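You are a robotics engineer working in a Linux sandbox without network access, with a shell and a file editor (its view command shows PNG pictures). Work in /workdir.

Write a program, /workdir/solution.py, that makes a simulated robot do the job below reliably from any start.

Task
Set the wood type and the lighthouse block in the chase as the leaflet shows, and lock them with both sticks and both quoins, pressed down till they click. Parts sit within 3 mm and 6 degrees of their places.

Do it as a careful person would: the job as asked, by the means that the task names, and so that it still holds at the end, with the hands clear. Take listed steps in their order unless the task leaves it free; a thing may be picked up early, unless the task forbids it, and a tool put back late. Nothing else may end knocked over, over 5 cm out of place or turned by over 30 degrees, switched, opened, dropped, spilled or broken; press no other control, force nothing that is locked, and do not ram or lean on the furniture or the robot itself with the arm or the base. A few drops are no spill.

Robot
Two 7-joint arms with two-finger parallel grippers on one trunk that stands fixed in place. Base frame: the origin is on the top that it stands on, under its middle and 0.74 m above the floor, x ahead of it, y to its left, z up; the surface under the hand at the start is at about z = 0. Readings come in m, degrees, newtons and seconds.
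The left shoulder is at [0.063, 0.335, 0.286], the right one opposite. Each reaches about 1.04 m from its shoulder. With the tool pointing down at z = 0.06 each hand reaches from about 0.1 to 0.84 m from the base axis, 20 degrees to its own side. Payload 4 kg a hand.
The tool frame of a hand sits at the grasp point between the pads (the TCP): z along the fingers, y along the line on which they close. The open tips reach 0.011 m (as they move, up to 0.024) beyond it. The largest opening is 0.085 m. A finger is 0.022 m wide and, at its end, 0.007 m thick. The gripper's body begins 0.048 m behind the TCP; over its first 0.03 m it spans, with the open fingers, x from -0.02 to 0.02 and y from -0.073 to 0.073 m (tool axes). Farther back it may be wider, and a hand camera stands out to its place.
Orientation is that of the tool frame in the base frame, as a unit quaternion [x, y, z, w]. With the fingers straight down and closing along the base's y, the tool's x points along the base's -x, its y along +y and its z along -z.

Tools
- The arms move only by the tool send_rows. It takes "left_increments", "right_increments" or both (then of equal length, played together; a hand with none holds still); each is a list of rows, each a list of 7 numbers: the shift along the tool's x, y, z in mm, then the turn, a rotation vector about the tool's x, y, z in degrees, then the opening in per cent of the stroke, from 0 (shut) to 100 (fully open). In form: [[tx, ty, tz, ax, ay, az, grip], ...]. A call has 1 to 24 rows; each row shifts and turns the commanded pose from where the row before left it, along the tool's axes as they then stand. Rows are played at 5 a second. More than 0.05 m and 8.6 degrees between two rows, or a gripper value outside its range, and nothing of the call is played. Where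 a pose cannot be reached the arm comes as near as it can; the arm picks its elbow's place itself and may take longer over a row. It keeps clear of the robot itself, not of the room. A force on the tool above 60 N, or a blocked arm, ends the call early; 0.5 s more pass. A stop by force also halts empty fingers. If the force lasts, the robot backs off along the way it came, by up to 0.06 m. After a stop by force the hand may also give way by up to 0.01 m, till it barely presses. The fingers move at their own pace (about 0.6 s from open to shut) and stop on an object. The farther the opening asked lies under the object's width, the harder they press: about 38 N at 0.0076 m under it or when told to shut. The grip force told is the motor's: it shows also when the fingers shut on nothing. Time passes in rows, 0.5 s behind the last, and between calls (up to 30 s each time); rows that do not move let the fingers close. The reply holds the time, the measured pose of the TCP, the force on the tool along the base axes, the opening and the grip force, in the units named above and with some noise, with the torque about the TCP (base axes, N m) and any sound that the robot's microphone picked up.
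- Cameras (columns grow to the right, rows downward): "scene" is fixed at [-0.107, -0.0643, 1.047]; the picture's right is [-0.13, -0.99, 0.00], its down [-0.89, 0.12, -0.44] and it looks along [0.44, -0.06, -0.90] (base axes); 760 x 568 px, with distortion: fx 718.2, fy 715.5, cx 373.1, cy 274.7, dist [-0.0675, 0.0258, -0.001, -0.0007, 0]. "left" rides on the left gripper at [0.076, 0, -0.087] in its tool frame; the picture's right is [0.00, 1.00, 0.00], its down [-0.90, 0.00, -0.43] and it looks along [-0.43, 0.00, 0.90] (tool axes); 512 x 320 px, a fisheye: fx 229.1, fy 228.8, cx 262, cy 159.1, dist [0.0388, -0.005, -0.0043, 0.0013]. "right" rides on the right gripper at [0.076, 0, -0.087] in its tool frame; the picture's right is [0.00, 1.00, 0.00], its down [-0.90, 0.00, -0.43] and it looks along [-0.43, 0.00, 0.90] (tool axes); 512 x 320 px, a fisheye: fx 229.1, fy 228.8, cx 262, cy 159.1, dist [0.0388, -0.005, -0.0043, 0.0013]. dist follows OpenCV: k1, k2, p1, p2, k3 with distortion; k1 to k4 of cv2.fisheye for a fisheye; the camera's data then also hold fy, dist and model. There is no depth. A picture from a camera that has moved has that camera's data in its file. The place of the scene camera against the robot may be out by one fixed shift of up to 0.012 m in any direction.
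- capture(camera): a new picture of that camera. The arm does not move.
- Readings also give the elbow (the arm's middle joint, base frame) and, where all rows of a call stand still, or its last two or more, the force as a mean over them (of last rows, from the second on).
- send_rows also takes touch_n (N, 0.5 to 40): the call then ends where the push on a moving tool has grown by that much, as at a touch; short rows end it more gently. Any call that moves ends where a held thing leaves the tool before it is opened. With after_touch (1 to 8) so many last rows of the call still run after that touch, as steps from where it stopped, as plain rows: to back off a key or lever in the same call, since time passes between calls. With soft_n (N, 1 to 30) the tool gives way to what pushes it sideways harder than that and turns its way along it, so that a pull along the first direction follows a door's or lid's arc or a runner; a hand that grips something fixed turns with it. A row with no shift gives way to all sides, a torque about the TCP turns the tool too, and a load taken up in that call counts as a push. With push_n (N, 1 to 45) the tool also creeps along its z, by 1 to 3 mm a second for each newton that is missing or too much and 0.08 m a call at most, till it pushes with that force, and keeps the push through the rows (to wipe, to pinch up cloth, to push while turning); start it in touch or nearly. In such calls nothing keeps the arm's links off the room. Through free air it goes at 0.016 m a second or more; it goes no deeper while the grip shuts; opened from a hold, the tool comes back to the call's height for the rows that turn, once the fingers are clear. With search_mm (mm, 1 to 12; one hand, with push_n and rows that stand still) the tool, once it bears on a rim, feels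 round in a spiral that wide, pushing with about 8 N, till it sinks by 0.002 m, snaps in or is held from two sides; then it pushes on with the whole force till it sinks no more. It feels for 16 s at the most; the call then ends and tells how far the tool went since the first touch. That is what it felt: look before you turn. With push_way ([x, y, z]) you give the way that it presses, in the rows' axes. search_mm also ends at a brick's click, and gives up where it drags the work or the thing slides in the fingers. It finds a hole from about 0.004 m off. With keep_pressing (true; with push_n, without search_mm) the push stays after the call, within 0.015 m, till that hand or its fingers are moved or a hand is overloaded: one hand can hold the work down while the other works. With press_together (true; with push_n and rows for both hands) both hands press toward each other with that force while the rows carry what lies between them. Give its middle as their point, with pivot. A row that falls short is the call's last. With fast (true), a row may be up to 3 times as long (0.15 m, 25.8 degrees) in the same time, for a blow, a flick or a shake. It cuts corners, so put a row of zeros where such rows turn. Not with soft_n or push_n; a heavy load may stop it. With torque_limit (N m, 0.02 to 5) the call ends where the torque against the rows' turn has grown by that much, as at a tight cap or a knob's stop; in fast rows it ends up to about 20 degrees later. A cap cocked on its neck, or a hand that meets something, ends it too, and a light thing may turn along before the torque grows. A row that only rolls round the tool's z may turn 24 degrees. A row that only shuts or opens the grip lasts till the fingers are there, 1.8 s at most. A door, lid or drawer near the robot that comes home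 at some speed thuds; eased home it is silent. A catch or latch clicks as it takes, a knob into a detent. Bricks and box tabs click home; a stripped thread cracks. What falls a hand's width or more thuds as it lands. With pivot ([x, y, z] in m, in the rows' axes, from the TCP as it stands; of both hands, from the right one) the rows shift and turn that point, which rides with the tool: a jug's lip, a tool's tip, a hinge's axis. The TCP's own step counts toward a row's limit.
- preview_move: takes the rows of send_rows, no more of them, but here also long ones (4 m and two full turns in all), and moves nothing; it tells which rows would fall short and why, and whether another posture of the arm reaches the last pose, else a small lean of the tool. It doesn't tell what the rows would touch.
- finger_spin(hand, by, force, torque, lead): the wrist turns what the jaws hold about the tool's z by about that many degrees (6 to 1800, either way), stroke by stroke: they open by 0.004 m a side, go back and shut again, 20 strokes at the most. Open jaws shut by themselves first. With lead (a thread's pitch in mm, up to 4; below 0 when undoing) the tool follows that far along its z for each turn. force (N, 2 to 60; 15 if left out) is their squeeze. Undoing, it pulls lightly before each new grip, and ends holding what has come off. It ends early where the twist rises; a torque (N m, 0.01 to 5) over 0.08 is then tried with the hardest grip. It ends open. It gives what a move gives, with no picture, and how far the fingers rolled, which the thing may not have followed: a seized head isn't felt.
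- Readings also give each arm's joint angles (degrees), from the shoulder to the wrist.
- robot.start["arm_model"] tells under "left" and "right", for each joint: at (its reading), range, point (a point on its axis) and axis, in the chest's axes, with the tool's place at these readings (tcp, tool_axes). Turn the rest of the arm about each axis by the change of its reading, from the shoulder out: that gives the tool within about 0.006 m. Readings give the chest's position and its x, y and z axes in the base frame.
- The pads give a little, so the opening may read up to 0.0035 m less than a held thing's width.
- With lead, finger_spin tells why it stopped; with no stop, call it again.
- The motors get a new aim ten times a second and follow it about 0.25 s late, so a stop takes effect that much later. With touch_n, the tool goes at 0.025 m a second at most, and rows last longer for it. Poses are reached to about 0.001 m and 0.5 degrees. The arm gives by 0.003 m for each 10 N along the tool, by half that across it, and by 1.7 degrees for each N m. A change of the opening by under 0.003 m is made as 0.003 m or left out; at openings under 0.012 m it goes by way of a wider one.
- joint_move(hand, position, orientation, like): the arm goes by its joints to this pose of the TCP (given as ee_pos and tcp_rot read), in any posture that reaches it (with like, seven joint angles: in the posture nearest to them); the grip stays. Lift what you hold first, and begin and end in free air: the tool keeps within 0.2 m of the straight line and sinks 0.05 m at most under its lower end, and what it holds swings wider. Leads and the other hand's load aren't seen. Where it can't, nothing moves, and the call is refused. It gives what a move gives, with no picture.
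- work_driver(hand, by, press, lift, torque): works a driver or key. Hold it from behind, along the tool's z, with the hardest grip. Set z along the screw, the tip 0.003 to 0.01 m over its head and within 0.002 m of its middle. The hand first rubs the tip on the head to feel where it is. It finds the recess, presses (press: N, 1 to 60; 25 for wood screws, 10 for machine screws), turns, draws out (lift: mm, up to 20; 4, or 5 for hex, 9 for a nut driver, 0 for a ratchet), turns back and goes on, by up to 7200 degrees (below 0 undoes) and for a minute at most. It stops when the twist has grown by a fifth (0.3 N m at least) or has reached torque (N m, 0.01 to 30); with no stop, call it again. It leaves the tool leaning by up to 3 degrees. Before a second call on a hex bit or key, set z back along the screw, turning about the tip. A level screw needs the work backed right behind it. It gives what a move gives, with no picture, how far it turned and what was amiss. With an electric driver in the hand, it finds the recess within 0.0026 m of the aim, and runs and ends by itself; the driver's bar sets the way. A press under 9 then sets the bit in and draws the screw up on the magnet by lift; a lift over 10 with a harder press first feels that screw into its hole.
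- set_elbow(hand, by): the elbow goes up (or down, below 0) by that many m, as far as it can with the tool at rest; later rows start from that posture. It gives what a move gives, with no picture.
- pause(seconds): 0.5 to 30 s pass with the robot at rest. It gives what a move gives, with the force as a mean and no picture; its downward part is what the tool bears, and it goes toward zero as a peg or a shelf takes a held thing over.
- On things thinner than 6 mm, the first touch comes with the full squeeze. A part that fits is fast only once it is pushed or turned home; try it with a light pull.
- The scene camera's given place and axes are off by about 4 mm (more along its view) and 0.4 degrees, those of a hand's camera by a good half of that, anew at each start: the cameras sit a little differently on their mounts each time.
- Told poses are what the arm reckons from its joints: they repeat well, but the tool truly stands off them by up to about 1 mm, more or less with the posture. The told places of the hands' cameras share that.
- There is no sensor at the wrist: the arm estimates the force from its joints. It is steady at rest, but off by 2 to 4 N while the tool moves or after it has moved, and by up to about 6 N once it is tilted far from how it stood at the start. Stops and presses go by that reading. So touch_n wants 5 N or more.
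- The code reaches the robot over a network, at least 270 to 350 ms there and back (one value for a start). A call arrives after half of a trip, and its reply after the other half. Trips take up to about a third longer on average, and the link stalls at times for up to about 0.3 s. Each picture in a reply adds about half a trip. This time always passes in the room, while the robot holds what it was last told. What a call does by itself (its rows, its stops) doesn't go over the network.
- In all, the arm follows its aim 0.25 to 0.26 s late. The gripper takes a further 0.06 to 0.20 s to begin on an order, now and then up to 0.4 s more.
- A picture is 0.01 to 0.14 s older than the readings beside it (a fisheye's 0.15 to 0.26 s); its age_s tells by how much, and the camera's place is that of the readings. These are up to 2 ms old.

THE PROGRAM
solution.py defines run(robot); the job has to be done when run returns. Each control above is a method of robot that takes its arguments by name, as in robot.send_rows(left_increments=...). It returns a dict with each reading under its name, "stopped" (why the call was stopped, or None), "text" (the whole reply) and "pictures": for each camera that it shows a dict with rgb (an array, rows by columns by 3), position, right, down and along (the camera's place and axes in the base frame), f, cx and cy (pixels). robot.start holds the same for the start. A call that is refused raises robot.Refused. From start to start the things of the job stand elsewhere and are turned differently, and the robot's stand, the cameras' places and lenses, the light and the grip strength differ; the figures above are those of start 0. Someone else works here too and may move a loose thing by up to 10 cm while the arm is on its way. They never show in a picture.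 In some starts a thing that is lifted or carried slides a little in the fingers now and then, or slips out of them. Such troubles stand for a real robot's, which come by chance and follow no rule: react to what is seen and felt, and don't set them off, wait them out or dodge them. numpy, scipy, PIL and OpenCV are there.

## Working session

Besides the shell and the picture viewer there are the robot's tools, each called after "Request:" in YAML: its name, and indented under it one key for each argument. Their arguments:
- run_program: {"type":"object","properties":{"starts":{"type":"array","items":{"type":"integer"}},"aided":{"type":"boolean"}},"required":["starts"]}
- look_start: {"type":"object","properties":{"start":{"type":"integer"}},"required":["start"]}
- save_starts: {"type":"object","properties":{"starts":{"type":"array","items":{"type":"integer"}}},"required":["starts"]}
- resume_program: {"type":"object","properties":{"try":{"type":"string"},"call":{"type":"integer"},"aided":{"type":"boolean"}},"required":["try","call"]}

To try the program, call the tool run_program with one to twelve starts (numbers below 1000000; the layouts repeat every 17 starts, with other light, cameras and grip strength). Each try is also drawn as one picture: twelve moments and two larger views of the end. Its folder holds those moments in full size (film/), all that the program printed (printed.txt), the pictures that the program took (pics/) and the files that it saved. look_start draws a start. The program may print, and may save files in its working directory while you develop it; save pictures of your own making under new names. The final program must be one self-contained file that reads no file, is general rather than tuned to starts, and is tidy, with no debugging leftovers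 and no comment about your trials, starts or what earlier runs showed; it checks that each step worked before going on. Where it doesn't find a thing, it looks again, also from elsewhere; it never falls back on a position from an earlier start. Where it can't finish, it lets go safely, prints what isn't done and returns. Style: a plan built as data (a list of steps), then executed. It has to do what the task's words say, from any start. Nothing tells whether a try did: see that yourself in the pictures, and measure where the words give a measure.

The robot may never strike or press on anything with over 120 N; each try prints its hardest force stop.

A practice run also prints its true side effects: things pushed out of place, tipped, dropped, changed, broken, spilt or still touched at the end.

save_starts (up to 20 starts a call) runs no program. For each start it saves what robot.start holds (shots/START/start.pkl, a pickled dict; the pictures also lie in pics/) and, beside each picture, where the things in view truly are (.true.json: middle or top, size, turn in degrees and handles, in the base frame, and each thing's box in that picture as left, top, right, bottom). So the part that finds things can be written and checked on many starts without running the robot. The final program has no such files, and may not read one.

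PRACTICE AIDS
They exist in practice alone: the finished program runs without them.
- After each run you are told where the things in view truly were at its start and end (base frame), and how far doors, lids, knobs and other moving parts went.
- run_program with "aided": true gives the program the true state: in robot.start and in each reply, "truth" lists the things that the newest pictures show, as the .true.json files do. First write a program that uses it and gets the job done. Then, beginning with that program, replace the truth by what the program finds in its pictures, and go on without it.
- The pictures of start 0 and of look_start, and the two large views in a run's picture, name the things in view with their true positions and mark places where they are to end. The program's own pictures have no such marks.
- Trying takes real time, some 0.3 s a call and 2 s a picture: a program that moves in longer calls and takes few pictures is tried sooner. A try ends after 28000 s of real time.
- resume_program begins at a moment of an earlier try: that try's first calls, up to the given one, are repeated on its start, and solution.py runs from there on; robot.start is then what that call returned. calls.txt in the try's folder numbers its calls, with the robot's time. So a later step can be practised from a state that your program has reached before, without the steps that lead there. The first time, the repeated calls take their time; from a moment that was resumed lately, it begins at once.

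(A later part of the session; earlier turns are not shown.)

```bash
cd /workdir && cat src/c_w_find.py
```

```text
# ---------------------------------------------------------------------------------------------
# Finding things
# ---------------------------------------------------------------------------------------------

CERTAIN, LIKELY, DOUBTFUL = 0.42, 0.3, 0.15
LEAFLET_SLOPE = 62.0


@dataclass(eq=False)
class Sighting:
    kind: Kind
    pose: np.ndarray
    score: float = 1.0

    @property
    def box(self):
        return Box(self.pose, self.kind.half)

    @property
    def centre(self):
        return self.pose[:3, 3]

    def overlaps(self, other):
        return other.box.distance(apply(self.pose, self.kind.skin[::5] * 0.7)).min() < -2


def best_first(sightings):
    return sorted(sightings, key=lambda one: -one.score)


class Plan:
    """The pictures' colours laid on a level plane over a part of the table, to search them."""

    def __init__(self, views, low, high, height, pitch, hiding=()):
        self.height, self.pitch = height, pitch
        x, y = np.meshgrid(*(np.arange(a, b, pitch) for a, b in zip(low, high)))
        self.points = points = np.dstack([x, y, np.full(x.shape, height)])
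        self.seen = np.full(x.shape, 1e-5, np.float32)
        sums = {name: np.zeros_like(self.seen) for name in views[0].colours}
        for view in views:
            steep = unit(view.pose[:3, 3] - points)[..., 2]
            near = steep > 0.5
            weight = steep[near] ** 10 * view.sees(points[near], hiding)
            pixels = view.project(points[near])
            self.seen[near] += weight
            for name, total in sums.items():
                total[near] += weight * view.sample(view.colours[name], pixels)
        self.colours = {name: total / self.seen for name, total in sums.items()}
        self.toward = unit(views[0].pose[:3, 3] - points.mean(axis=(0, 1))) if len(views) == 1 else Z

    def blurred(self, values, width):
        return cv2.GaussianBlur(values.astype(np.float32), (0, 0), width / self.pitch)

    @cached_property
    def spectra(self):
        return {name: fft.rfft2(values) for name, values in self.colours.items()}

    def agreement(self, kind, poses):
        """For each of the poses, shifted to each cell, how well the colours agree with the thing."""
        toward = self.toward @ poses[:, :3, :3]
        skin, inked, halo = kind.skin[::3], kind.inked[::3], kind.halo[::2]
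        far = 500 * toward[:, None]
        area = np.maximum(toward @ kind.normals[::3].T, 0) * ~kind.solids[0].blocks(far, skin)
        facing = np.einsum("nkj,aj->kan", kind.edges.faces, toward)
        rim = np.where(kind.edges.inked, np.minimum(*facing), np.maximum(*facing)) > 0.12
        marks = [(kind.colour, skin, area * ~inked, 1.0), ("edge", kind.edges.points, rim, 1.0),
                 ("ink", skin, area * inked, 1.0) if kind.figure
                 else (kind.colour, halo, ~kind.body.blocks(far, halo - far), -1.0)]
        total, (rows, columns) = 0, self.seen.shape
        for name, points, weights, sign in marks:
            which, point = np.nonzero(weights)
            placed = np.einsum("nij,nj->ni", poses[which, :3, :3], points[point]) + poses[which, :3, 3]
            flat = placed[:, :2] - (placed[:, 2:] - self.height) * self.toward[:2] / self.toward[2]
            x, y = np.round(flat / self.pitch).astype(int).T
            stencils = np.zeros((len(poses), rows, columns), np.float32)
            shares = sign * weights[which, point] / (weights.sum(axis=1)[which] + 4)
            np.add.at(stencils, (which, -y % rows, -x % columns), shares.astype(np.float32))
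            total = total + fft.rfft2(stencils) * self.spectra[name]
        return fft.irfft2(total, (rows, columns))

    def guesses(self, kind, stance, count=1, base=5.0, near=None):
        """The likeliest poses of a thing that rests in a given stance, each with a rough score."""
        rest = shift(z=base + kind.height(stance) / 2) @ stance
        repeats = any((stance @ flip)[2, :3] @ stance[2, :3] > 0.99 for flip in kind.symmetries[1:])
        step = np.degrees(2.2 * self.pitch / np.linalg.norm(apply(stance, kind.corners)[0, :2]))
        poses = np.array([turn(Z, yaw) @ rest for yaw in np.arange(0, 180 if repeats else 360, min(step, 12))])
        scores = self.agreement(kind, poses)
        best, found = scores.max(axis=0), []
        if near is not None:
            best[np.linalg.norm(self.points - near, axis=2) > kind.half.max() + 5] = -1
        for _ in range(count):
            peak = np.unravel_index(best.argmax(), best.shape)
            pose = shift(*self.points[peak][:2]) @ poses[scores[:, peak[0], peak[1]].argmax()]
            found.append(Sighting(kind, pose, best[peak]))
            best[np.linalg.norm(self.points - self.points[peak], axis=2) < 8 * kind.grain ** 2] = -1
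        return found


@dataclass
class Evidence:
    """Pictures, the boxes that may hide a thing in them, and those that it may rest on."""
    views: list
    hiding: list = field(default_factory=list)
    ground: list = None

    def views_of(self, pose, count=3):
        """The pictures that show most of the space round a pose from near by."""
        points = pose[:3, 3] + corners((-15, -15, 0), (15, 15, 8))
        merits = [view.sees(points).mean() ** 2 / np.linalg.norm(view.pose[:3, 3] - pose[:3, 3]) ** 3
                  for view in self.views]
        return [self.views[k] for k in np.argsort(merits)[::-1][:count] if merits[k] >= 0.04 * max(merits)]

    def likeness(self, kind, pose, views):
        """How well the pictures agree with a thing at this pose, from 0 to 1."""
        skin, halo = apply(pose, kind.skin), apply(pose, kind.halo)
        normals = kind.normals @ pose[:3, :3].T
        solids = [Box(pose @ solid.pose, solid.half) for solid in kind.solids]
        shown, asked = np.array([0.0, 4.0 if kind.figure else 8.0]), np.array([1.0, 8.0])
        spilt, round_it = np.zeros(6), np.full(6, 4.0)
        for view in views:
            eye = view.pose[:3, 3]
            area = np.maximum((normals * unit(eye - skin)).sum(axis=1) - 0.15, 0)
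            area *= view.sees(skin, [*self.hiding, *solids]) * (250 / np.linalg.norm(eye - pose[:3, 3])) ** 2
            pixels = view.project(skin)
            for k, (colour, share) in enumerate(((kind.colour, ~kind.inked), ("ink", kind.inked))):
                shown[k] += view.sample(view.colours[colour], pixels[share]) @ area[share]
                asked[k] += area[share].sum()
            if not kind.figure:
                beside = ~Box(pose, kind.half + 2.5 * kind.grain).blocks(eye, 2 * halo - eye)
                beside &= view.sees(halo, self.hiding)
                spilt += (beside * view.sample(view.colours[kind.colour], view.project(halo))) @ kind.halo_sides
                round_it += beside @ kind.halo_sides
        support, count = edge_support(kind.edges, pose, views, [*self.hiding, *solids])
        self.detail = np.r_[shown / asked, 1 - (spilt / round_it).max(), support]
        in_view = np.max([view.sees(apply(pose, kind.corners)) for view in views], axis=0).mean()
        return (0.5 + in_view / 2) * support * count / (count + 10) * np.prod((shown / asked) ** (2, 1)) * (1 - (spilt / round_it).max())

    def plausibility(self, kind, pose):
        """Less than 1 for a thing that would float, be sunk in the ground or lean on nothing."""
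        if self.ground is None:
            return 1.0
        points = apply(pose, np.r_[kind.corners, kind.edges.points, kind.skin[::4]])
        table, step = points[:, 2].min(), min(box.distance(points).min() for box in self.ground)
        lean = ramp(lean_of(pose), 0.3, 1.5) * (0.04 if max(table, step) < 3.5 else 0.2)
        height = min(table, step)
        return max(np.exp(-(height / 6) ** 2), 0.5 * (height > 0)) * (1 - lean)

    def sight(self, kind, pose, sigma=FREE, reaches=(6, 4, 2, 2), count=3, axes=np.eye(3)):
        """Fit a thing to the pictures, starting from a guess."""
        views = self.views_of(pose, count)
        pose = fit(kind.edges, pose, views, sigma, reaches, self.hiding, kind.solids, axes)
        return Sighting(kind, pose, self.likeness(kind, pose, views) * self.plausibility(kind, pose))

    def resting(self, kind, pose):
        """Sightings of a thing that lies level near this pose, on the table or on a ground box."""
        ray = self.views_of(pose)[0].pose[:3, 3] - pose[:3, 3]
        bases = {0, *(round(box.top) for box in self.ground if box.distance(pose[:3, 3]) < 35)}
        level = levelled(pose)
        return [self.sight(kind, moved(level, ray / ray[2] * (base + kind.height(level) / 2 - pose[2, 3])), LEVEL)
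                for base in bases]

    def polish(self, sighting):
        """Try level, tilted and shifted variants of a sighting, as a part may lean on something."""
        kind = sighting.kind
        for _ in range(4):
            pose = sighting.pose
            ray = unit(self.views_of(pose)[0].pose[:3, 3] - pose[:3, 3])
            trials = [moved(pose, side * 5 * ray) for side in (-1, 0, 1)]
            for axis in np.argsort(np.abs(pose[2, :3]))[:2]:
                angle = min(24, np.degrees(7 / np.delete(kind.half, axis).max()))
                trials += [pose @ turn(np.eye(3)[axis], side * angle) for side in (-1, 1)]
            tries = [sighting, *self.resting(kind, pose)]
            if kind.taper:
                trials.append(pose @ turn(X, 180))
                tries += self.resting(kind, trials[-1])
            best = best_first(tries + [self.sight(kind, trial) for trial in trials])[0]
            settled, sighting = best.score < 1.04 * sighting.score, best
            if settled:
                break
        return sighting

    def spots(self, low, high):
        """Places where something of the parts' colours stands out from the ground, and its colour."""
        plan = Plan(self.views, low, high, 12.0, 3.0, self.hiding)
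        edge = plan.colours["edge"].copy()
        for box in self.ground:
            edge[np.abs(Box(box.pose, box.half + 50 * Z).distance(plan.points)) < 6] = 0
        near = {name: plan.blurred(plan.colours[name], 8) for name in ("wood", "brown", "red")}
        interest = plan.blurred(edge * ramp(sum(near.values()), 0.1, 0.4), 10)
        peaks = (interest == cv2.dilate(interest, np.ones((7, 7)))) & (interest > 0.07)
        return [(plan.points[peak] + 5 * Z,
                 [name for name in near if near[name][peak] > (0.25 if name == "wood" else 0.15)])
                for peak in sorted(zip(*np.nonzero(peaks)), key=lambda peak: -interest[peak])]

    def explain(self, spot, kinds, thorough):
        """Sightings of these kinds at a spot, best first: as they mostly lie, or in any stance."""
        guesses = []
        for view in self.views_of(shift(*spot), 2 if thorough else 1):
            plans = {}
            for kind in kinds:
                span = 48 if kind.half.max() < 30 else 96 if kind.half.max() < 50 else 180
                if span not in plans:
                    plans[span] = Plan([view], spot[:2] - span, spot[:2] + span, 20.0, 2 + span // 120, self.hiding)
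                leaning = [turn(axis, 28 * side) for axis in (X, Y) for side in (-1, 1)] * (kind in LETTERS)
                for stance in kind.stances + leaning if thorough else kind.stances[:1 if kind.figure else 2]:
                    guesses += plans[span].guesses(kind, stance, near=spot)
        guesses = best_first(guesses)
        chosen = [one for colour in ("wood", "brown", "red")
                  for one in [one for one in guesses if one.kind.colour == colour][:14 if thorough else 8]]
        tries = best_first(
            best_first(self.resting(one.kind, one.pose) + [self.sight(one.kind, one.pose)])[0] for one in chosen)
        return best_first(self.polish(one) for one in tries[:4 if thorough else 2]
                          if one.score > max(0.04, 0.6 * tries[0].score))

    def find_parts(self, kinds, low, high, found=()):
        """Search a part of the table for those of the kinds that are not among the found ones."""
        spots, found, pending = self.spots(low, high), list(found), []

        def accept(sightings, least):
            for one in best_first(sightings):
                if one.score > least and not any(one.kind is other.kind or one.overlaps(other) for other in found):
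                    found.append(one)

        for thorough in (False, True):
            for spot, colours in spots:
                missing = [kind for kind in kinds
                           if kind.colour in colours and all(one.kind is not kind for one in found)]
                if missing and all(one.box.distance(spot) > 10 for one in found):
                    sightings = self.explain(spot, missing, thorough)
                    pending += sightings
                    accept(sightings, CERTAIN)
            accept(pending, DOUBTFUL if thorough else LIKELY)
        return found

    def find_flat(self, kind, plan, count):
        """The best sightings of a large thing that lies flat on the table."""
        tries = [self.sight(kind, guess.pose @ flip, LEVEL, (7, 6, 5, 4, 3))
                 for guess in plan.guesses(kind, np.eye(4), count, base=0)
                 for flip in (np.eye(4), turn(Z, 180))]
        return best_first(tries)

    def find_leaflet(self, plan):
        """The leaflet on its easel, found by the paper's foot and fitted to its outline."""
        foot = Kind("foot of the leaflet", (420, 30, 2), "grey")
        foot.halo = foot.halo[foot.halo[:, 1] > -14]
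        sheet = Kind("leaflet", (420, 300, 1), "grey")
        outline = ring_lines(rectangle(-210, -150, 210, 150), 0)
        sheet.edges = line_edges([(a, b, Z, Z) for a, b, _, _ in outline], 8)
        rising = shift(0, -12, -1) @ turn(X, LEAFLET_SLOPE) @ shift(y=150)
        tries = [self.sight(sheet, guess.pose @ turn(Z, 180) @ rising, (5, 15, 0.1, 0.1, 0.1, 10), (9, 6, 4, 3), 4)
                 for guess in plan.guesses(foot, np.eye(4), 12, base=0)]
        return max(tries, key=lambda one: one.score)
```

```bash
cd /workdir && cat src/d_arm.py src/e_room.py
```

```text
# ---------------------------------------------------------------------------------------------
# Arms
# ---------------------------------------------------------------------------------------------

STROKE = 85.0
STIFFNESS = 2.1  # newtons for each millimetre that a tool is held back from its aim
JOINT_LOW = np.array([-150, -60, -1, 12, -165, 7, -167])
JOINT_HIGH = np.array([150, 115, 1, 143, 165, 112, 167])


def tip_reach(opening):
    """How far the fingertips stand beyond the TCP; they swing on parallel links."""
    return np.sqrt(57.15 ** 2 - (opening / 2 - 5.5) ** 2) - 32.85


class Arm:
    """One arm, kept in the posture with its elbow straight up."""

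    def __init__(self, robot, side):
        self.robot, self.side = robot, side
        model = robot.start["arm_model"][side]
        points = np.array(model["point"]) * 1000
        chest = np.array(robot.start["chest position"]) * 1000
        self.shoulder = chest + (points[0, 0], points[0, 1], points[1, 2])
        self.upper = np.linalg.norm(points[3] - points[1])
        self.fore = np.linalg.norm(points[5] - points[3])
        self.hand = np.linalg.norm(np.array(model["tcp"]) * 1000 - points[5])
        self.sense = np.sign(model["axis"][0][2])
        self.opening = STROKE
        self.clicks = 0
        self.read(robot.start)
        self.aim = self.pose
        self.camera = Camera(self.pose, robot.start["pictures"][side])
        self.outward = np.sign(self.shoulder[1])
        self.park = shift(200, 590 * self.outward, 310) @ upright_tool(120 * self.outward)
        self.held = None

    def read(self, reply):
        side = self.side
        self.clicks += str(reply.get("heard")).count("snap")
        self.pose = frame(Rotation.from_quat(reply[side + "_tcp_rot"]).as_matrix(),
                          np.array(reply[side + "_ee_pos"]) * 1000)
        self.joints = np.array(reply[side + "_joint angles"])
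        self.force = np.array(reply[side + "_wrist_force"])
        self.width = reply[side + "_grip_width"] * 1000
        self.squeeze = reply[side + "_finger_force"]
        self.reply = reply

    def solve(self, poses):
        """Joint angles for a stack of tool poses, and whether each lies within the limits."""
        poses = np.asarray(poses).reshape(-1, 4, 4)
        wrist = poses[:, :3, 3] - self.hand * poses[:, :3, 2] - self.shoulder
        reach = np.linalg.norm(wrist, axis=1)
        bend = (reach ** 2 - self.upper ** 2 - self.fore ** 2) / (2 * self.upper * self.fore)
        elbow = np.arccos(np.clip(bend, -1, 1))
        heading = np.arctan2(wrist[:, 1], wrist[:, 0])
        lift = np.arccos(wrist[:, 2] / reach) - np.arctan2(
            self.fore * np.sin(elbow), self.upper + self.fore * np.cos(elbow))
        forearm = Rotation.from_euler("ZY", np.c_[heading, lift + elbow]).as_matrix()
        rest = forearm.transpose(0, 2, 1) @ poses[:, :3, :3] * (-1, -1, 1)
        joints = np.degrees(np.c_[
            self.sense * heading, lift, 0 * lift, elbow,
            -self.sense * np.arctan2(rest[:, 1, 2], rest[:, 0, 2]),
            np.arccos(np.clip(rest[:, 2, 2], -1, 1)),
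            -self.sense * np.arctan2(rest[:, 2, 1], -rest[:, 2, 0])])
        return joints, ((joints >= JOINT_LOW) & (joints <= JOINT_HIGH)).all(axis=1)

    def reaches_all(self, paths):
        """For paths of equal length, whether the arm can follow each without a joint wrapping round."""
        joints, within = self.solve(paths)
        steps = np.abs(np.diff(joints.reshape(*paths.shape[:2], 7), axis=1))
        return within.reshape(paths.shape[:2]).all(axis=1) & (steps < 100).all(axis=(1, 2))

    def reaches(self, poses):
        return self.reaches_all(np.array([poses]))[0]

    def forward(self, joints):
        return (frame(None, self.shoulder) @ turn(Z, self.sense * joints[0]) @ turn(Y, joints[1])
                @ shift(z=self.upper) @ turn(Y, joints[3]) @ shift(z=self.fore)
                @ turn(Z, -self.sense * joints[4]) @ turn(Y, joints[5])
                @ turn(Z, 180 - self.sense * joints[6]) @ shift(z=self.hand))

    def swing(self, start, goal):
        """Poses from start to goal, even in the joints and never lower than the straight line."""
        (first, last), _ = self.solve([start, goal])
        count = max(2, int(np.abs(last - first).max() / 8) + 1)
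        path = []
        for share in np.arange(1, count) / count:
            pose = self.forward(first + share * (last - first))
            pose[2, 3] = max(pose[2, 3], start[2, 3] + share * (goal[2, 3] - start[2, 3]))
            path.append(pose)
        return path + [goal]

    def drawn_in(self, pose, radius):
        """The pose moved level towards the shoulder, till the wrist is within a radius and within easy reach."""
        wrist = pose[:3, 3] - self.hand * pose[:3, 2] - self.shoulder
        radius = min(radius, np.sqrt(max(0, (0.98 * (self.upper + self.fore)) ** 2 - wrist[2] ** 2)))
        level = wrist * (1, 1, 0)
        return moved(pose, -unit(level) * max(0, length(level) - radius))

    def row(self, before, after):
        step = inverse(before) @ after
        values = [*step[:3, 3], *np.degrees(vector_of(step[:3, :3])), self.opening / STROKE * 100]
        return [float(value) for value in values]

    def send(self, rows, **options):
        self.read(self.robot.send_rows(**{self.side + "_increments": rows}, **options))
        return self.reply["stopped"]

    def follow(self, path, step=45.0, angle=8.2, rest=0, **options):
        """Move through the poses in straight pieces, in rows of one length or of one for each piece.

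        Returns why the arm stopped early, if it did. A rest in free air shows where it truly aims.
        """
        marks = [self.aim]
        for goal, stride in zip(path, np.broadcast_to(step, len(path))):
            start = marks[-1]
            distance, degrees = gap(start, goal)
            count = max(1, int(np.ceil(max(distance / stride, degrees / angle))))
            marks += [between(start, goal, (k + 1) / count) for k in range(count)]
        marks += marks[-1:] * rest
        rows = [self.row(a, b) for a, b in zip(marks, marks[1:])]
        for first in range(0, len(rows), 24):
            stopped = self.send(rows[first:first + 24], **options)
            if stopped:
                line = [between(a, b, share) for a, b in zip(marks, marks[1:]) for share in np.arange(0, 1, 0.1)]
                nearest = min(line, key=lambda pose: sum(gap(pose, self.pose)))
                self.aim = nearest if "row's line" in stopped else self.pose
                return stopped
        distance, degrees = gap(self.pose, marks[-1])
        if distance > 15 or degrees > 5:
            self.aim = self.pose
            return "the arm fell short"
        self.aim = between(marks[-1], self.pose, 0 if not rest else 0.5 if distance < 2 else 1)
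        return None

    def move(self, path, **options):
        stopped = self.follow(path, **options)
        if stopped:
            raise Setback(f"the {self.side} arm was stopped: {stopped}")

    def look(self):
        """A picture of the hand's camera; the arm has to be at rest."""
        picture = self.robot.capture(camera=self.side)["pictures"][self.side]
        self.camera.refine_rig(self.pose, picture)
        view = View(picture, self.camera)
        view.hide_gripper(self.width)
        return view

    def fingers(self, opening):
        self.opening = float(np.clip(opening, 0, STROKE))
        self.send([self.row(self.aim, self.aim)])

    def unfold(self, goal):
        """Go to a pose high in free air by the joints, taking up the elbow-up posture."""
        try:
            self.read(self.robot.joint_move(
                hand=self.side, position=(goal[:3, 3] / 1000).tolist(),
                orientation=Rotation.from_matrix(goal[:3, :3]).as_quat().tolist(),
                like=self.solve(goal)[0][0].tolist()))
        except self.robot.Refused as refusal:
            raise Setback(f"the {self.side} arm cannot take up its posture: {refusal}")
        self.aim = self.pose


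# ---------------------------------------------------------------------------------------------
# The room
# ---------------------------------------------------------------------------------------------

CAMERA_AT = np.array([76.0, 0.0, -87.0])
CAMERA_AIM = np.array([-0.24, 0.0, 0.97])

# Spheres (x, y, z, radius) in the tool frame: linkage, housing, camera and wrist.
HAND_SPHERES = np.array(
    [(0, y, -66, 21) for y in (-54, -27, 0, 27, 54)]
    + [(0, 0, -105, 42), (0, 0, -145, 44), (0, 0, -195, 48), (0, 0, -250, 48), (0, 0, -310, 55)]
    + [(82, 0, -100, 23), (66, 0, -130, 22), (55, -25, -165, 28), (55, 25, -165, 28)], float)


def finger_back(height):
    """Thickness of a finger at some height above its tip."""
    return np.interp(height, (6.0, 6.1, 38.0, 45.0), (7.0, 12.5, 12.5, 32.0))


def finger_points(opening):
    heights = np.array([0, 6, 6.1, 14, 22, 30, 38, 45.0])
    points = [(x, side * (opening / 2 + share * back), tip_reach(opening) - height)
              for side in (-1, 1) for height, back in zip(heights, finger_back(heights))
              for share in (0, 1) for x in (-11, -4, 4, 11)]
    return np.array(points)


def clearance(poses, points, boxes, radii=0.0, table=True):
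    """For each pose, the least distance from the points that it carries to the boxes and the table."""
    poses = np.asarray(poses).reshape(-1, 4, 4)
    placed = points @ poses[:, :3, :3].transpose(0, 2, 1) + poses[:, None, :3, 3]
    least = (placed[..., 2] - radii).min(axis=1) if table else np.full(len(poses), 1e3)
    centre = placed.mean(axis=1)
    spread = np.linalg.norm(points - points.mean(axis=0), axis=1).max() + np.max(radii)
    for box in boxes:
        near = box.distance(centre) - spread < np.minimum(least, 30)
        if near.any():
            least[near] = np.minimum(least[near], (box.distance(placed[near]) - radii).min(axis=1))
    return least


def hand_clearance(poses, boxes):
    return clearance(poses, HAND_SPHERES[:, :3], boxes, HAND_SPHERES[:, 3])


def looking_at(point, distance, yaw, pitch):
    """The tool pose that has a point in the free middle of the hand camera's picture."""
    pose = upright_tool(yaw, pitch)
    return moved(pose, point - apply(pose, CAMERA_AT + distance * CAMERA_AIM))


ROBOT_BODY = [Box.spanning((-150, -45, 0), (75, 45, 130)), Box.spanning((-150, -45, 0), (10, 45, 900)),
              Box.spanning((10, 285, 0), (110, 385, 350)), Box.spanning((10, -385, 0), (110, -285, 350))]
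TABLE_LOW, TABLE_HIGH = np.array([50.0, -720.0]), np.array([620.0, 520.0])


class Clutter:
    """Shelves and cloths, as the cells of space that look blue or yellow from every side."""
    LOW, HIGH, CELL = np.array([60, -900, 7.5]), np.array([760, 700, 140]), 15.0

    def __init__(self):
        axes = (np.arange(a, b, self.CELL) for a, b in zip(self.LOW, self.HIGH))
        self.cells = np.stack(np.meshgrid(*axes, indexing="ij"), axis=-1)
        self.seen, self.filled = np.zeros((2, *self.cells.shape[:3]))
        self.field = np.full(self.seen.shape, 1e3)

    def carve(self, views, hiding):
        for view in views:
            seen = view.sees(self.cells, hiding)
            self.seen += seen
            self.filled += seen * view.sample(view.colours["clutter"], view.project(self.cells))
        solid = ndimage.binary_opening(self.filled > 0.8 * self.seen + 0.3, np.ones((3, 3, 1)))
        if solid.any():
            self.field = self.CELL * (ndimage.distance_transform_edt(~solid) - ndimage.distance_transform_edt(solid))

    def distance(self, points):
        index = np.moveaxis((points - self.LOW) / self.CELL, -1, 0)
        inside = ndimage.map_coordinates(self.field, index.reshape(3, -1), order=1, mode="nearest")
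        return inside.reshape(points.shape[:-1]) + np.maximum(points[..., 2] - self.HIGH[2], 0)


class Room:
    """What is believed to stand where. Parts that are set are kept in the chase's frame."""

    def __init__(self):
        self.chase = None
        self.boards, self.easel = [], []
        self.clutter = Clutter()
        self.loose, self.seated, self.locked = {}, {}, set()

    def forme(self, without=None):
        """The chase's walls and the parts in it, in the chase's frame."""
        return CHASE_WALLS + [Box(pose @ solid.pose, solid.half) for kind, pose in self.seated.items()
                              if kind is not without for solid in kind.solids]

    def ground(self):
        floor = Box.spanning((-OUTER_X, -OUTER_Y, -40), (OUTER_X, OUTER_Y, FLOOR), self.chase)
        return [*self.boards, floor]

    def screens(self, without=None):
        """What may hide a loose part from a camera."""
        return [*self.easel, *ROBOT_BODY, *(Box(self.chase @ box.pose, box.half) for box in self.forme(without))]

    def evidence(self, views, without=None):
        return Evidence(views, self.screens(without), self.ground())

    def obstacles(self, without=None):
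        return [*self.ground(), *self.screens(without), self.clutter,
                *(one.box for one in self.loose.values() if one.kind is not without)]

    def in_chase(self, pose):
        return inverse(self.chase) @ pose
```

```bash
cd /workdir && cat src/f_plan.py src/g_steps.py
```

```text
# ---------------------------------------------------------------------------------------------
# Planning of looks, grasps and routes
# ---------------------------------------------------------------------------------------------

WIDEST_GRIP = 66.0
HOVER = 55.0
DETOURS = [(0, 999), (25, 999), (60, 999), (110, 999), (60, 560), (110, 500), (170, 999), (170, 420), (240, 999)]
STANCES = [np.eye(4), turn(X, 90), turn(X, -90), turn(Y, 90), turn(Y, -90), turn(X, 180)]


def turns_needed(kind, pose):
    """How many quarter turns between the fingers bring a part face up."""
    axis = np.abs(pose[2, :3]).argmax()
    if axis == 2:
        return 2 if kind.has_face and pose[2, 2] < 0 else 0
    return 1 if kind.size[1 - axis] <= WIDEST_GRIP else 2


@dataclass(eq=False)
class Grasp:
    """A hold on a part: the tool's pose in the part's frame, the openings on and round it,
    and the room that the fingers must have."""
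    tool: np.ndarray
    width: float
    opening: float
    cost: float = 0.0
    margin: float = 1.5


def pad_area(kind, tool, width):
    """How much of a part's side lies between the pads."""
    pad = np.array([(x, 0, tip_reach(width) - up) for x in range(-10, 11, 2) for up in range(1, 30, 2)])
    return 4.0 * (kind.body.distance(apply(tool, pad)) < 0).sum()


def grasp_of(kind, across, down, pitch, aside, depth, spare=14.0):
    """The grasp that closes along an axis of the part, with its tips so far beyond the part's middle."""
    width = np.abs(across) @ kind.size
    square = frame(np.c_[np.cross(across, down), across, down])
    tool = square @ shift(aside) @ turn(Y, pitch) @ shift(z=depth - tip_reach(width))
    return Grasp(tool, width, width + spare)


def free_grasps(kind, pose):
    """All firm grasps of a part as it lies, whatever it is wanted for."""
    found = []
    for axis, side in itertools.product(range(3), (-1, 1)):
        if kind.size[axis] <= WIDEST_GRIP and abs(pose[2, axis]) <= 0.72:
            upward = max(set(range(3)) - {axis}, key=lambda other: abs(pose[2, other]))
            found += grasps_from(kind, axis, side, upward, np.sign(pose[2, upward]))
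    return found


@cache
def grasps_from(kind, axis, side, upward, sense):
    """The firm grasps that close along one axis of a part and come from one of its sides."""
    across, down, found = side * np.eye(3)[axis], -sense * np.eye(3)[upward], []
    reach, high = kind.half[3 - axis - upward], kind.half[upward]
    for pitch, aside, depth, spare in itertools.product(
            range(-60, 76, 15), (0, -0.35 * reach, 0.35 * reach), (6, 3, 1.5, 0, -1.5, -3, -0.6 * high), (14, 7)):
        grasp = grasp_of(kind, across, down, pitch, aside, depth, spare)
        area = pad_area(kind, grasp.tool, grasp.width)
        grasp.cost = 400 / (area + 1) + abs(aside) / 10 + (spare < 10)
        hand = kind.box(inverse(grasp.tool)).distance(HAND_SPHERES[:, :3]) - HAND_SPHERES[:, 3]
        if area >= 80 and hand.min() > 4:
            found.append(grasp)
    return found


@cache
def stances_for(kind, grasp):
    """The stances in which a part so held can be put on level ground, each with a cost."""
    found = []
    for stance in STANCES:
        tool = shift(z=kind.height(stance) / 2) @ stance @ grasp.tool
        if (abs(tool[2, 1]) < 0.2 and tool[2, 2] < -0.3 and hand_clearance(tool, [])[0] > 8
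                and clearance(tool, finger_points(grasp.width), [])[0] > grasp.margin):
            found.append((10 * turns_needed(kind, stance) + 2 * (1 + tool[2, 2]) ** 2
                          + kind.height(stance) / 100, stance))
    return sorted(found, key=lambda option: option[0])


def backed(tools, distances):
    """For each tool pose, the poses so far back along its fingers."""
    return np.asarray(tools).reshape(-1, 1, 4, 4) @ np.array([shift(z=-distance) for distance in distances])


class Planner:
    """Chooses poses and routes that an arm can reach and that keep clear of the room."""

    def __init__(self, room, arms):
        self.room, self.arms = room, arms
        self.failures = []

    def grudge(self, arm, tool):
        """Extra cost of a pose near those at which this arm has failed before, most of all if it is turned alike."""
        gaps = [gap(tool, pose) for who, pose in self.failures if who is arm]
        return sum(3.0 if angle < 20 else 0.7 for distance, angle in gaps if distance < 70)

    def route(self, arm, goal):
        """Poses from where the arm is to a goal, as low and direct as the things in between allow."""
        kind, grip = arm.held or (None, None)
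        points = finger_points(arm.width if kind else arm.opening)
        if kind:
            points = np.r_[points, apply(grip, kind.edges.points[::3])]
        boxes, options = self.room.obstacles(kind), []
        for rise, radius in DETOURS:
            floor = min(arm.aim[2, 3], goal[2, 3]) + rise
            start, end = (moved(pose, (0, 0, max(0, floor - pose[2, 3]))) for pose in (arm.aim, goal))
            if rise:
                start, end = arm.drawn_in(start, radius), arm.drawn_in(end, radius)
            path = [start, *arm.swing(start, end), goal]
            if arm.reaches(path[1:]):
                dense = [between(a, b, share) for a, b in zip([arm.aim, *path], path) for share in (0, 0.33, 0.67, 1)]
                room_left = np.minimum(clearance(dense, points, boxes) - 8, hand_clearance(dense, boxes))
                margin = room_left.min() - min(12, room_left[0] - 1, room_left[-1] - 1)
                if margin >= 0:
                    return path
                options.append((margin, path))
        margin, path = max(options, key=lambda option: option[0], default=(-99, None))
        if margin < -10:
            raise Setback(f"the {arm.side} arm has no free route")
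        return path

    def viewpoint(self, arm, point, distance, earlier=(), facing=None, wrist=None):
        """A pose from which to look at a point, from another side than the earlier views."""
        boxes, now = self.room.obstacles(), arm.solve(arm.aim)[0][0]
        tries = list(itertools.product((1, 1.35, 1.8), range(0, 360, 20), (-15, 0, 15, 30, 45, 60)))
        tools = np.array([looking_at(point, distance * far, yaw, pitch) for far, yaw, pitch in tries])
        joints, within = arm.solve(tools)
        rays = tools[:, :3, :3] @ CAMERA_AIM
        costs = np.abs(joints - now).max(axis=1) / 150 + np.array(tries)[:, 0] * 3
        costs += 8 * np.maximum(0, 0.9 + rays[:, 2]) + np.maximum(0, 35 - joints[:, 3]) / 20
        for view in earlier:
            apart = np.degrees(np.arccos(np.clip(rays @ unit(point - view.pose[:3, 3]), -1, 1)))
            costs += np.maximum(0, 42 - apart) / 10
        if facing is not None:
            costs += 5 * np.maximum(rays @ facing, -0.6)
        if wrist is not None:
            costs += np.abs(joints[:, 6] - wrist) / 20
        for index in np.argsort(costs):
            tool = tools[index]
            if (within[index] and joints[index, 1] > -15 and self.grudge(arm, tool) < 3
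                    and hand_clearance(tool, boxes)[0] > 10 and clearance(tool, finger_points(STROKE), boxes)[0] > 20
                    and not any(box.blocks(apply(tool, CAMERA_AT), point) for box in self.room.easel + ROBOT_BODY)):
                return tool
        raise Setback(f"the {arm.side} hand finds no place to look from")

    def fitting(self, arm, kind, poses, grasps, boxes):
        """For each pair of a part's pose and a grasp, its cost; infinite where the hand cannot go."""
        tools = np.array([pose @ grasp.tool for pose, grasp in zip(poses, grasps)])
        paths = backed(tools, (0, 12, 30, HOVER))
        costs = np.where(arm.reaches_all(paths), 0.0, np.inf)
        hand = np.full(len(tools), 99.0)
        for openings in {(grasp.width, grasp.opening) for grasp in grasps}:
            chosen = np.isfinite(costs) & [(grasp.width, grasp.opening) == openings for grasp in grasps]
            if chosen.any():
                points = np.concatenate([finger_points(opening) for opening in openings])
                firm = [box for box in boxes if box is not self.room.clutter]
                fingers = clearance(paths[chosen], points, firm).reshape(-1, 4).min(axis=1)
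                soft = clearance(tools[chosen], points, [self.room.clutter], table=False)
                hand[chosen] = hand_clearance(paths[chosen], boxes).reshape(-1, 4).min(axis=1)
                costs[chosen] = np.where(fingers > grasps[0].margin, 0.25 * np.maximum(0, 3 - fingers), np.inf)
                costs[chosen] += 0.15 * np.maximum(0, 10 - soft)
        costs += np.where(hand > 1, 0.1 * np.maximum(0, 15 - hand), np.inf)
        return costs + 2 * (1 + tools[:, 2, 2]) ** 2

    def direct(self, step, pose):
        """The arm and grasp with which a part can go from this pose straight into the chase."""
        if turns_needed(step.kind, pose):
            return None
        boxes, options = self.room.obstacles(step.kind), []
        flips = [flip for flip in step.kind.symmetries if (pose @ flip)[2, 2] > 0]
        for arm, flip, grasp in itertools.product(self.arms, flips, step.grasps()):
            if self.can_set(arm, step, inverse(grasp.tool)):
                cost = self.fitting(arm, step.kind, [pose @ flip], [grasp], boxes)[0] + grasp.cost
                cost += self.grudge(arm, pose @ flip @ grasp.tool) + length(pose[:3, 3] - arm.shoulder) / 400
                cost += abs(arm.solve(pose @ flip @ grasp.tool)[0][0, 6]) / 300
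                options.append((cost, arm, replace(grasp, tool=flip @ grasp.tool)))
        cost, arm, grasp = min(options, key=lambda option: option[0], default=(np.inf, None, None))
        return (arm, grasp) if cost < 5.5 else None

    def can_set(self, arm, step, grip):
        """Whether an arm that holds the part so can bring it to its place."""
        tools = [self.room.chase @ pose @ inverse(grip) for pose in step.entry()]
        return arm.reaches([moved(tools[0], (0, 0, 25)), *tools]) and self.hand_is_clear(tools)

    def hand_is_clear(self, tools):
        return hand_clearance(tools, [*self.room.easel, *ROBOT_BODY]).min() > 3

    def free_spots(self, kind):
        """Level places with room to put a part down, as the points of the ground under them."""
        x, y = np.meshgrid(np.arange(170, 451, 20), np.arange(-520, 341, 20))
        spots = np.c_[x.ravel(), y.ravel(), np.zeros(x.size)]
        radius, free = length(kind.half[:2]), np.ones(x.size, bool)
        for board in self.room.boards:
            border = Box(board.pose, board.half + 200 * Z).distance(spots)
            spots[border < 0, 2] = board.top
            free &= np.abs(border) > radius + np.where(border < 0, 4, 22)
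        nearest = np.min([box.distance(spots + 12 * Z) for box in self.room.obstacles(kind)
                          if not any(box is board for board in self.room.boards)], axis=0)
        chase = Box(self.room.chase, np.array([OUTER_X, OUTER_Y, 99]))
        free &= (nearest > radius + 25) & (chase.distance(spots) > radius + 25)
        return spots[free], nearest[free] - radius

    def resting_place(self, arm, step, grasp, stance, near):
        """Where a part so held can be put down in a stance, such that the work can go on from there."""
        kind = step.kind
        spots, elbow_room = self.free_spots(kind)
        yaws = np.array([turn(Z, yaw) @ stance for yaw in range(0, 360, 20)])
        poses = np.repeat(yaws[None], len(spots), axis=0)
        poses[:, :, :3, 3] = (spots + kind.height(stance) / 2 * Z)[:, None]
        costs = (length(spots - near) + length(spots - self.room.chase[:3, 3])) / 400
        costs += np.maximum(0, 70 - elbow_room) / 40 + np.maximum(0, np.abs(spots[:, 0] - 320) - 50) / 60
        poses, costs = poses.reshape(-1, 4, 4), np.repeat(costs, len(yaws))
        joints, within = arm.solve(poses @ grasp.tool)
        costs += np.abs(joints[:, 4]) / 120 + np.abs(joints[:, 6]) / 200 + np.maximum(0, joints[:, 3] - 125) / 15
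        costs += np.maximum(0, 25 - joints[:, 5]) / 20 + np.maximum(0, joints[:, 5] - 100) / 20
        order = [index for index in np.argsort(costs) if within[index]][:400]
        if not order:
            return None
        boxes = self.room.obstacles(kind)
        costs = costs[order] + self.fitting(arm, kind, poses[order], [grasp] * len(order), boxes)
        for index in np.argsort(costs)[:60]:
            pose = poses[order[index]]
            if np.isfinite(costs[index]) and self.grudge(arm, pose @ grasp.tool) < 3 and (
                    self.can_turn(kind, pose) if turns_needed(kind, pose) else self.direct(step, pose)):
                return pose
        return None

    def can_turn(self, kind, pose):
        """Whether a hand can take a part from this pose so as to turn it nearer to face up."""
        turns = turns_needed(kind, pose)
        grasps = [grasp for grasp in free_grasps(kind, pose) if grasp.opening > grasp.width + 10
                  and any(turns_needed(kind, stance) < turns for _, stance in stances_for(kind, grasp))]
        return bool(grasps) and any(
            self.fitting(arm, kind, [pose] * len(grasps), grasps, self.room.obstacles(kind)).min() < 1.5
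            for arm in self.arms)

    def staging(self, step, pose):
        """The arm and grasp with which a part is best turned over or moved to a handier place."""
        kind, options, grasps = step.kind, [], free_grasps(step.kind, pose)
        for arm in self.arms:
            costs = self.fitting(arm, kind, [pose] * len(grasps), grasps, self.room.obstacles(kind))
            for cost, grasp in zip(costs + length(pose[:3, 3] - arm.shoulder) / 400, grasps):
                if np.isfinite(cost):
                    cost += grasp.cost + self.grudge(arm, pose @ grasp.tool)
                    options += [(cost + more, arm, grasp, stance) for more, stance in stances_for(kind, grasp)]
        tried = set()
        for _, arm, grasp, stance in sorted(options, key=lambda option: option[0]):
            posture = (arm.side, *(stance @ grasp.tool)[2, :3].round(1), turns_needed(kind, stance))
            if posture not in tried:
                tried.add(posture)
                if self.resting_place(arm, step, grasp, stance, pose[:3, 3]) is not None:
                    return arm, grasp
        raise Setback(f"no hand can get at the {kind.name}")


# ---------------------------------------------------------------------------------------------
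# The plan
# ---------------------------------------------------------------------------------------------

@dataclass
class Move:
    """A pose on a part's way in: an offset from its place in its own axes, and a tilt about the foot
    of its left end. With "feel", the part goes on in that direction till it touches."""
    offset: tuple
    tilt: float = 0.0
    feel: np.ndarray = None


@dataclass
class Step:
    """How one part goes in.

    The fingers close along the part's axis "across", with their tips one of "depths" under its top.
    "finish" is what the fingertips do once they have let go.
    """
    kind: Kind
    across: np.ndarray
    depths: tuple
    way_in: list
    finish: str

    def grasps(self):
        reach = self.kind.half[:2] @ (1 - self.across[:2])
        return [replace(grasp_of(self.kind, side * self.across, -Z, 0, aside * reach, depth - self.kind.half[2], spare),
                        cost=0.5 * rank + (spare < 10) + 2 * abs(aside))
                for side in (1, -1) for rank, depth in enumerate(self.depths) for spare in (14, 7)
                for aside in ((0, -0.5, 0.5) if reach > 40 and self.finish != "push" else (0,))]

    def entry(self):
        """The poses of the part on its way in, in the chase's frame."""
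        foot = shift(-self.kind.half[0], 0, -self.kind.half[2])
        return [self.kind.place @ shift(*move.offset) @ foot @ turn(Y, -move.tilt) @ inverse(foot)
                for move in self.way_in]


def type_step(kind, depths, aside, slack):
    """Type is stood a finger's room to the right of its place, lined up, and then pushed home."""
    return Step(kind, X, depths, [
        Move((aside, -3.5, 27)), Move((aside, -3.5, 0), feel=-Z), Move((aside, -3.5, 1.2)),
        Move((aside, 0, 1.2), feel=Y), Move((aside, -slack, 0.8))], "push")


def lock_step(kind, depth, last_height, finish):
    """A stick or quoin is rested on the rim, led up to its neighbour, dipped in at one end and levelled."""
    rim, tilt = WALL - FLOOR, np.degrees(7 / kind.size[0])
    return Step(kind, Y, (depth,), [
        Move((5, -6, 27)), Move((5, -6, rim), feel=-Z), Move((5, -6, rim + 1.8)),
        Move((5, 0, rim + 1.8), feel=Y), Move((5, 1, rim + 1.8)), Move((5, 1, rim - 4), tilt),
        Move((0, 1, rim - 4), tilt, feel=-X), Move((-1.5, 1, rim - 4), tilt), Move((-1.5, 1, rim - 4)),
        Move((-0.5, 0.3, last_height))], finish)


PLAN = [
    *(type_step(kind, (18, 14, 11), 16.5, 0) for kind in (LETTER_W, LETTER_O, LETTER_L)),
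    *(type_step(kind, (18, 14, 11), 16.5, 1.3) for kind in (LETTER_E, LETTER_D, LETTER_I, LETTER_T)),
    type_step(LIGHTHOUSE, (7,), 12.5, 0.5),
    lock_step(LONG_STICK, 5, 10.5, "press"),
    lock_step(SHORT_STICK, 5, 10.5, "press"),
    lock_step(LONG_QUOIN, 8, 8, "click"),
    lock_step(SHORT_QUOIN, 8, 8, "click"),
]
```

```bash
cd /workdir && sed -n 1,270p src/h_job.py
```

```text
# ---------------------------------------------------------------------------------------------
# Doing the job
# ---------------------------------------------------------------------------------------------

SURVEY_ROWS = {"left": (400, 290, 180, 70, -40), "right": (-570, -460, -350, -240, -130)}
SURVEY_SHIFTS = ((300, 0), (270, 40), (320, -40))
HELD_FAST, SLIPPED = (0.25, 0.15, 0.2, 0.2, 0.3, 0.2), (2, 0.3, 2, 0.3, 4, 0.3)
FINGER_HALF_WIDTH = 11.0
ATTEMPTS = 14


class Job:
    def __init__(self, robot):
        self.arms = [Arm(robot, side) for side in ("left", "right")]
        self.room = Room()
        self.planner = Planner(self.room, self.arms)
        self.active = None
        self.surveys = 0
        self.views = []

    # Moving about

    def make_room(self, arm):
        """Park the other arm, if it is out."""
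        if self.active not in (None, arm):
            self.active.move(self.planner.route(self.active, self.active.park))
        self.active = arm

    def travel(self, arm, goal, rest=0):
        """Take an arm to a pose in free air."""
        self.make_room(arm)
        if abs(arm.joints[2]) > 20 and not arm.held and arm.pose[2, 3] > 200:
            arm.unfold(arm.aim)
        with self.trying(arm, goal):
            arm.move(self.planner.route(arm, goal), rest=rest)

    @contextmanager
    def trying(self, arm, tool):
        """Remember a pose at which an arm fails, so that the next try is a different one."""
        try:
            yield
        except Setback:
            self.planner.failures.append((arm, tool))
            raise

    def creep(self, arm, path, force, step=4.0):
        """Move slowly where something may be in the way."""
        if arm.follow(path, step=step, angle=1.5, touch_n=force) or gap(arm.pose, path[-1])[0] > 3.5:
            raise Setback(f"something is in the way of the {arm.side} hand")

    def feel(self, arm, goal, way, path=(), leads=(3.0, 6.0), early=3.5):
        """Aim a little beyond a pose and let the arm's give take up the rest. Returns how far beyond it got."""
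        for lead in leads:
            stopped = arm.follow([*path, moved(goal, lead * way)], step=3.0, angle=1.5, touch_n=17)
            beyond, path = (arm.pose[:3, 3] - goal[:3, 3]) @ way, ()
            print("  felt", np.round(way, 1), lead, round(beyond, 1))
            if beyond < -early or stopped and (beyond > lead - 1.5 or "left the tool" in stopped):
                raise Setback(f"something is in the way of the {arm.side} hand")
            if beyond < lead - 1.5:
                return beyond
        raise Setback(f"the {arm.side} hand did not meet what it felt for")

    def look_from(self, arm, tool):
        self.travel(arm, tool, rest=3)
        return arm.look()

    def nearest_arm(self, point):
        return min(self.arms, key=lambda arm: length(point - arm.shoulder) - 150 * (arm is self.active))

    # Finding things

    def unfold(self):
        """Raise both hands and bring the arms into their working posture."""
        for arm in self.arms:
            arm.move([moved(arm.aim, (-30, 0, 40)), frame(arm.aim[:3, :3], (340, 330 * arm.outward, 360))])
            arm.unfold(arm.park)

    def first_survey(self):
        """Look the table over from high up and calibrate both cameras on the chase."""
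        x, along = SURVEY_SHIFTS[self.surveys % len(SURVEY_SHIFTS)]
        self.surveys += 1
        views = []
        for arm in self.arms:
            self.make_room(arm)
            own = []
            for y in SURVEY_ROWS[arm.side]:
                arm.move(arm.swing(arm.aim, looking_at((x, y + along, 0), 295, 90 * arm.outward, 14)), rest=2)
                own.append(arm.look())
            arm.camera.balance(own)
            arm.move(arm.swing(arm.aim, arm.park))
            self.active = None
            views += own
        self.find_furniture(views)
        for arm in self.arms[::-1]:
            self.calibrate_camera(arm)
        self.find_furniture(views, with_chase=False)
        self.find_loose(views)

    def find_furniture(self, views, with_chase=True):
        room = self.room
        evidence, plan = Evidence(views), Plan(views, TABLE_LOW, TABLE_HIGH, 12.0, 5.0)
        room.easel = [Box.spanning((-240, -152, -200), (240, 155, 2), evidence.find_leaflet(plan).pose)]
        boards = []
        for board in evidence.find_flat(BOARD, plan, 3):
            if board.score > 0.08 and not any(board.overlaps(other) for other in boards):
                boards.append(board)
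        room.boards = [Box.spanning(-BOARD.half - 40 * Z, BOARD.half, board.pose) for board in boards]
        room.clutter.carve(views, room.easel + ROBOT_BODY)
        if with_chase:
            room.chase = self.find_chase(views, plan)[1]

    def calibrate_camera(self, arm):
        room, views = self.room, []
        for wrist, distance in ((-140, 185), (-70, 230), (0, 185), (70, 230), (140, 185)):
            tool = self.planner.viewpoint(arm, room.chase[:3, 3], distance, views[-1:], wrist=wrist)
            views.append(self.look_from(arm, tool))
        _, guess = max((self.measure_chase(views, room.chase @ variant) for variant in CHASE_LOOKALIKES),
                       key=lambda one: one[0])
        arm.camera.mount = np.eye(4)
        room.chase = calibrate(arm.camera, CHASE_EDGES, guess, views, CHASE_WALLS)
        if self.measure_chase(views, room.chase)[0] < 0.6:
            raise Setback("the chase is not where it was")

    def wanted(self):
        return [kind for kind in PARTS if kind not in self.room.seated]

    def find_loose(self, views):
        found = self.room.evidence(views).find_parts(self.wanted(), TABLE_LOW, TABLE_HIGH)
        self.room.loose = {one.kind: one for one in found}

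    def survey(self):
        """Look the table over again, each time from somewhat different places."""
        x, along = SURVEY_SHIFTS[self.surveys % len(SURVEY_SHIFTS)]
        self.surveys += 1
        views = []
        for arm in sorted(self.arms, key=lambda arm: arm is not self.active):
            for y in SURVEY_ROWS[arm.side]:
                views.append(self.look_from(arm, self.planner.viewpoint(arm, np.array([x, y + along, 0]), 280)))
        self.find_furniture(views, with_chase=False)
        self.track_chase(views)
        self.find_loose(views)

    def measure_chase(self, views, guess, hiding=()):
        """The chase fitted from a guess: how well the pictures agree with it, and its pose."""
        def contents(pose):
            return [Box(pose @ box.pose, box.half) for box in self.room.forme()[len(CHASE_WALLS):]]

        pose = fit(CHASE_EDGES, moved(guess, (0, 0, -guess[2, 3])), views, (6, 6, 0.1, 0.02, 0.02, 10),
                   (7, 5, 3, 2, 2), [*hiding, *contents(guess)], CHASE_WALLS)
        walls = [Box(pose @ wall.pose, wall.half) for wall in CHASE_WALLS]
        support, count = edge_support(CHASE_EDGES, pose, views, [*hiding, *contents(pose), *walls])
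        return support * count / (count + 10), pose

    def find_chase(self, views, plan, hiding=()):
        evidence = Evidence(views, hiding)
        guesses = [one.pose @ shift(z=-WALL / 2) for one in plan.guesses(CHASE, np.eye(4), 2, base=0)]
        return max((self.measure_chase(evidence.views_of(guess, 4), guess @ variant, hiding)
                    for guess in guesses for variant in CHASE_LOOKALIKES), key=lambda one: one[0])

    def track_chase(self, views, hiding=()):
        """Measure the chase anew; it may have been shifted."""
        centre = self.room.chase[:2, 3]
        support, pose = self.measure_chase(views, self.room.chase, hiding)
        if support < 0.55:
            found = self.find_chase(views, Plan(views, centre - 260, centre + 260, 12.0, 5.0, hiding), hiding)
            support, pose = found if found[0] > support + 0.05 else (support, pose)
        self.chase_support = support
        if support < 0.36:
            raise Setback("the chase cannot be made out")
        self.room.chase = pose

    def review(self, views, kind, centre):
        """Bring the beliefs about a part and its neighbours up to date from close pictures."""
        room, evidence = self.room, self.room.evidence(views)
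        sure, unsure = [], []
        for one in room.loose.values():
            shown = max(view.sees(apply(one.pose, one.kind.corners)).mean() for view in views)
            if one.kind is kind:
                one = evidence.polish(evidence.sight(kind, one.pose))
            elif length(one.centre - centre) < 130 and shown > 0.8:
                if evidence.sight(one.kind, one.pose).score < min(0.6 * one.score, LIKELY):
                    continue
            plain = not one.kind.figure or not turns_needed(one.kind, one.pose)
            (sure if plain and one.score > (CERTAIN if one.kind is kind else LIKELY) else unsure).append(one)
        near = [one for one in unsure if length(one.centre - centre) < 130 and one.kind is not kind]
        found = evidence.find_parts(self.wanted(), centre[:2] - 130, centre[:2] + 130, sure + near)
        room.loose = {}
        for one in best_first(found + unsure):
            if one.kind not in room.loose and one.score > DOUBTFUL and not any(
                    one.overlaps(other) for other in room.loose.values()):
                room.loose[one.kind] = one

    def inspect(self, kind):
        """Look closely at where a part is believed to be, till its pose is plain."""
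        prior, views = self.room.loose[kind], []
        arm = self.nearest_arm(prior.centre)
        while len(views) < 4:
            sideways = kind.has_face and turns_needed(kind, prior.pose) > 0
            facing = prior.pose[:3, 2] if sideways and len(views) % 2 == 0 else None
            tool = self.planner.viewpoint(arm, prior.centre, 150 + 0.9 * kind.half.max(), views, facing)
            views.append(self.look_from(arm, tool))
            self.review(views, kind, prior.centre)
            one = self.room.loose.get(kind)
            if one is None:
                if len(views) >= 2:
                    return None
                continue
            as_thought = length(one.centre - prior.centre) < 4 and lean_of(one.pose) < 1 and not sideways
            if one.score > CERTAIN and len(views) >= (1 if as_thought else 3 if sideways and kind.figure else 2):
                break
            prior = one
        self.views = views
        return self.room.loose.get(kind)

    def locate(self, kind):
        for _ in range(3):
            if kind not in self.room.loose:
                self.survey()
            sighting = kind in self.room.loose and self.inspect(kind)
            if sighting:
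                return sighting
        raise Setback(f"the {kind.name} is nowhere to be seen")

    # Taking and putting down

    def pick(self, arm, sighting, grasp):
        kind = sighting.kind
        arm.opening = grasp.opening
        view = self.look_from(arm, sighting.pose @ grasp.tool @ shift(z=-HOVER))
        evidence = self.room.evidence([view, *self.views])
        sigma = LEVEL if lean_of(sighting.pose) < 1 else FREE
        pose = evidence.sight(kind, sighting.pose, sigma, (4, 3, 2, 2)).pose
        if evidence.likeness(kind, pose, [view]) < min(0.5 * sighting.score, LIKELY):
            raise Setback(f"the {kind.name} does not lie as it did")
        tool = pose @ grasp.tool
        with self.trying(arm, tool):
            self.creep(arm, [tool @ shift(z=-HOVER + 8), tool], 10, step=5)
            arm.fingers(0)
            if abs(arm.width - grasp.width + 1) > 4.5:
                arm.fingers(max(grasp.opening, arm.width + 8))
                raise Setback(f"the fingers did not close on the {kind.name}")
        grip = inverse(arm.pose) @ pose
        grip[:3, :3] = rotation_of(np.cross(grip[:3, :3] @ grasp.tool[:3, 1], Y)) @ grip[:3, :3]
        grip[1, 3] = 0
        arm.held = kind, grip
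        self.room.loose.pop(kind)
        arm.move([moved(arm.aim, (0, 0, 10)), moved(arm.aim, (0, 0, 45))], step=15)

    def check_grip(self, arm, view):
        """Measure how the part sits in the fingers, as it may have slid."""
        kind, grip = arm.held
        evidence = Evidence([view])

        def sight(guess, sigma):
            return evidence.sight(kind, view.tool @ guess, sigma, (5, 3, 2, 2), axes=view.tool[:3, :3])

        best = sight(grip, HELD_FAST)
        if best.score < 0.5:
            pad = shift(z=tip_reach(arm.width) - 5)
            tries = [sight(shift(x, 0, z) @ pad @ turn(Y, tilt) @ inverse(pad) @ grip, SLIPPED)
                     for x, z, tilt in itertools.product((-6, 0, 6), (0, 5), (-30, -18, -8, 0, 8, 18, 30))]
            slid = max(tries, key=lambda one: one.score * (1 - np.dot(gap(one.pose, best.pose), (0.015, 0.004))))
            best = slid if slid.score > max(1.4 * best.score, 0.36) else best
        self.grip_score = best.score
        arm.held = kind, inverse(view.tool) @ best.pose
        return Box(best.pose, kind.half + 3)

    def let_go(self, arm, spare):
```

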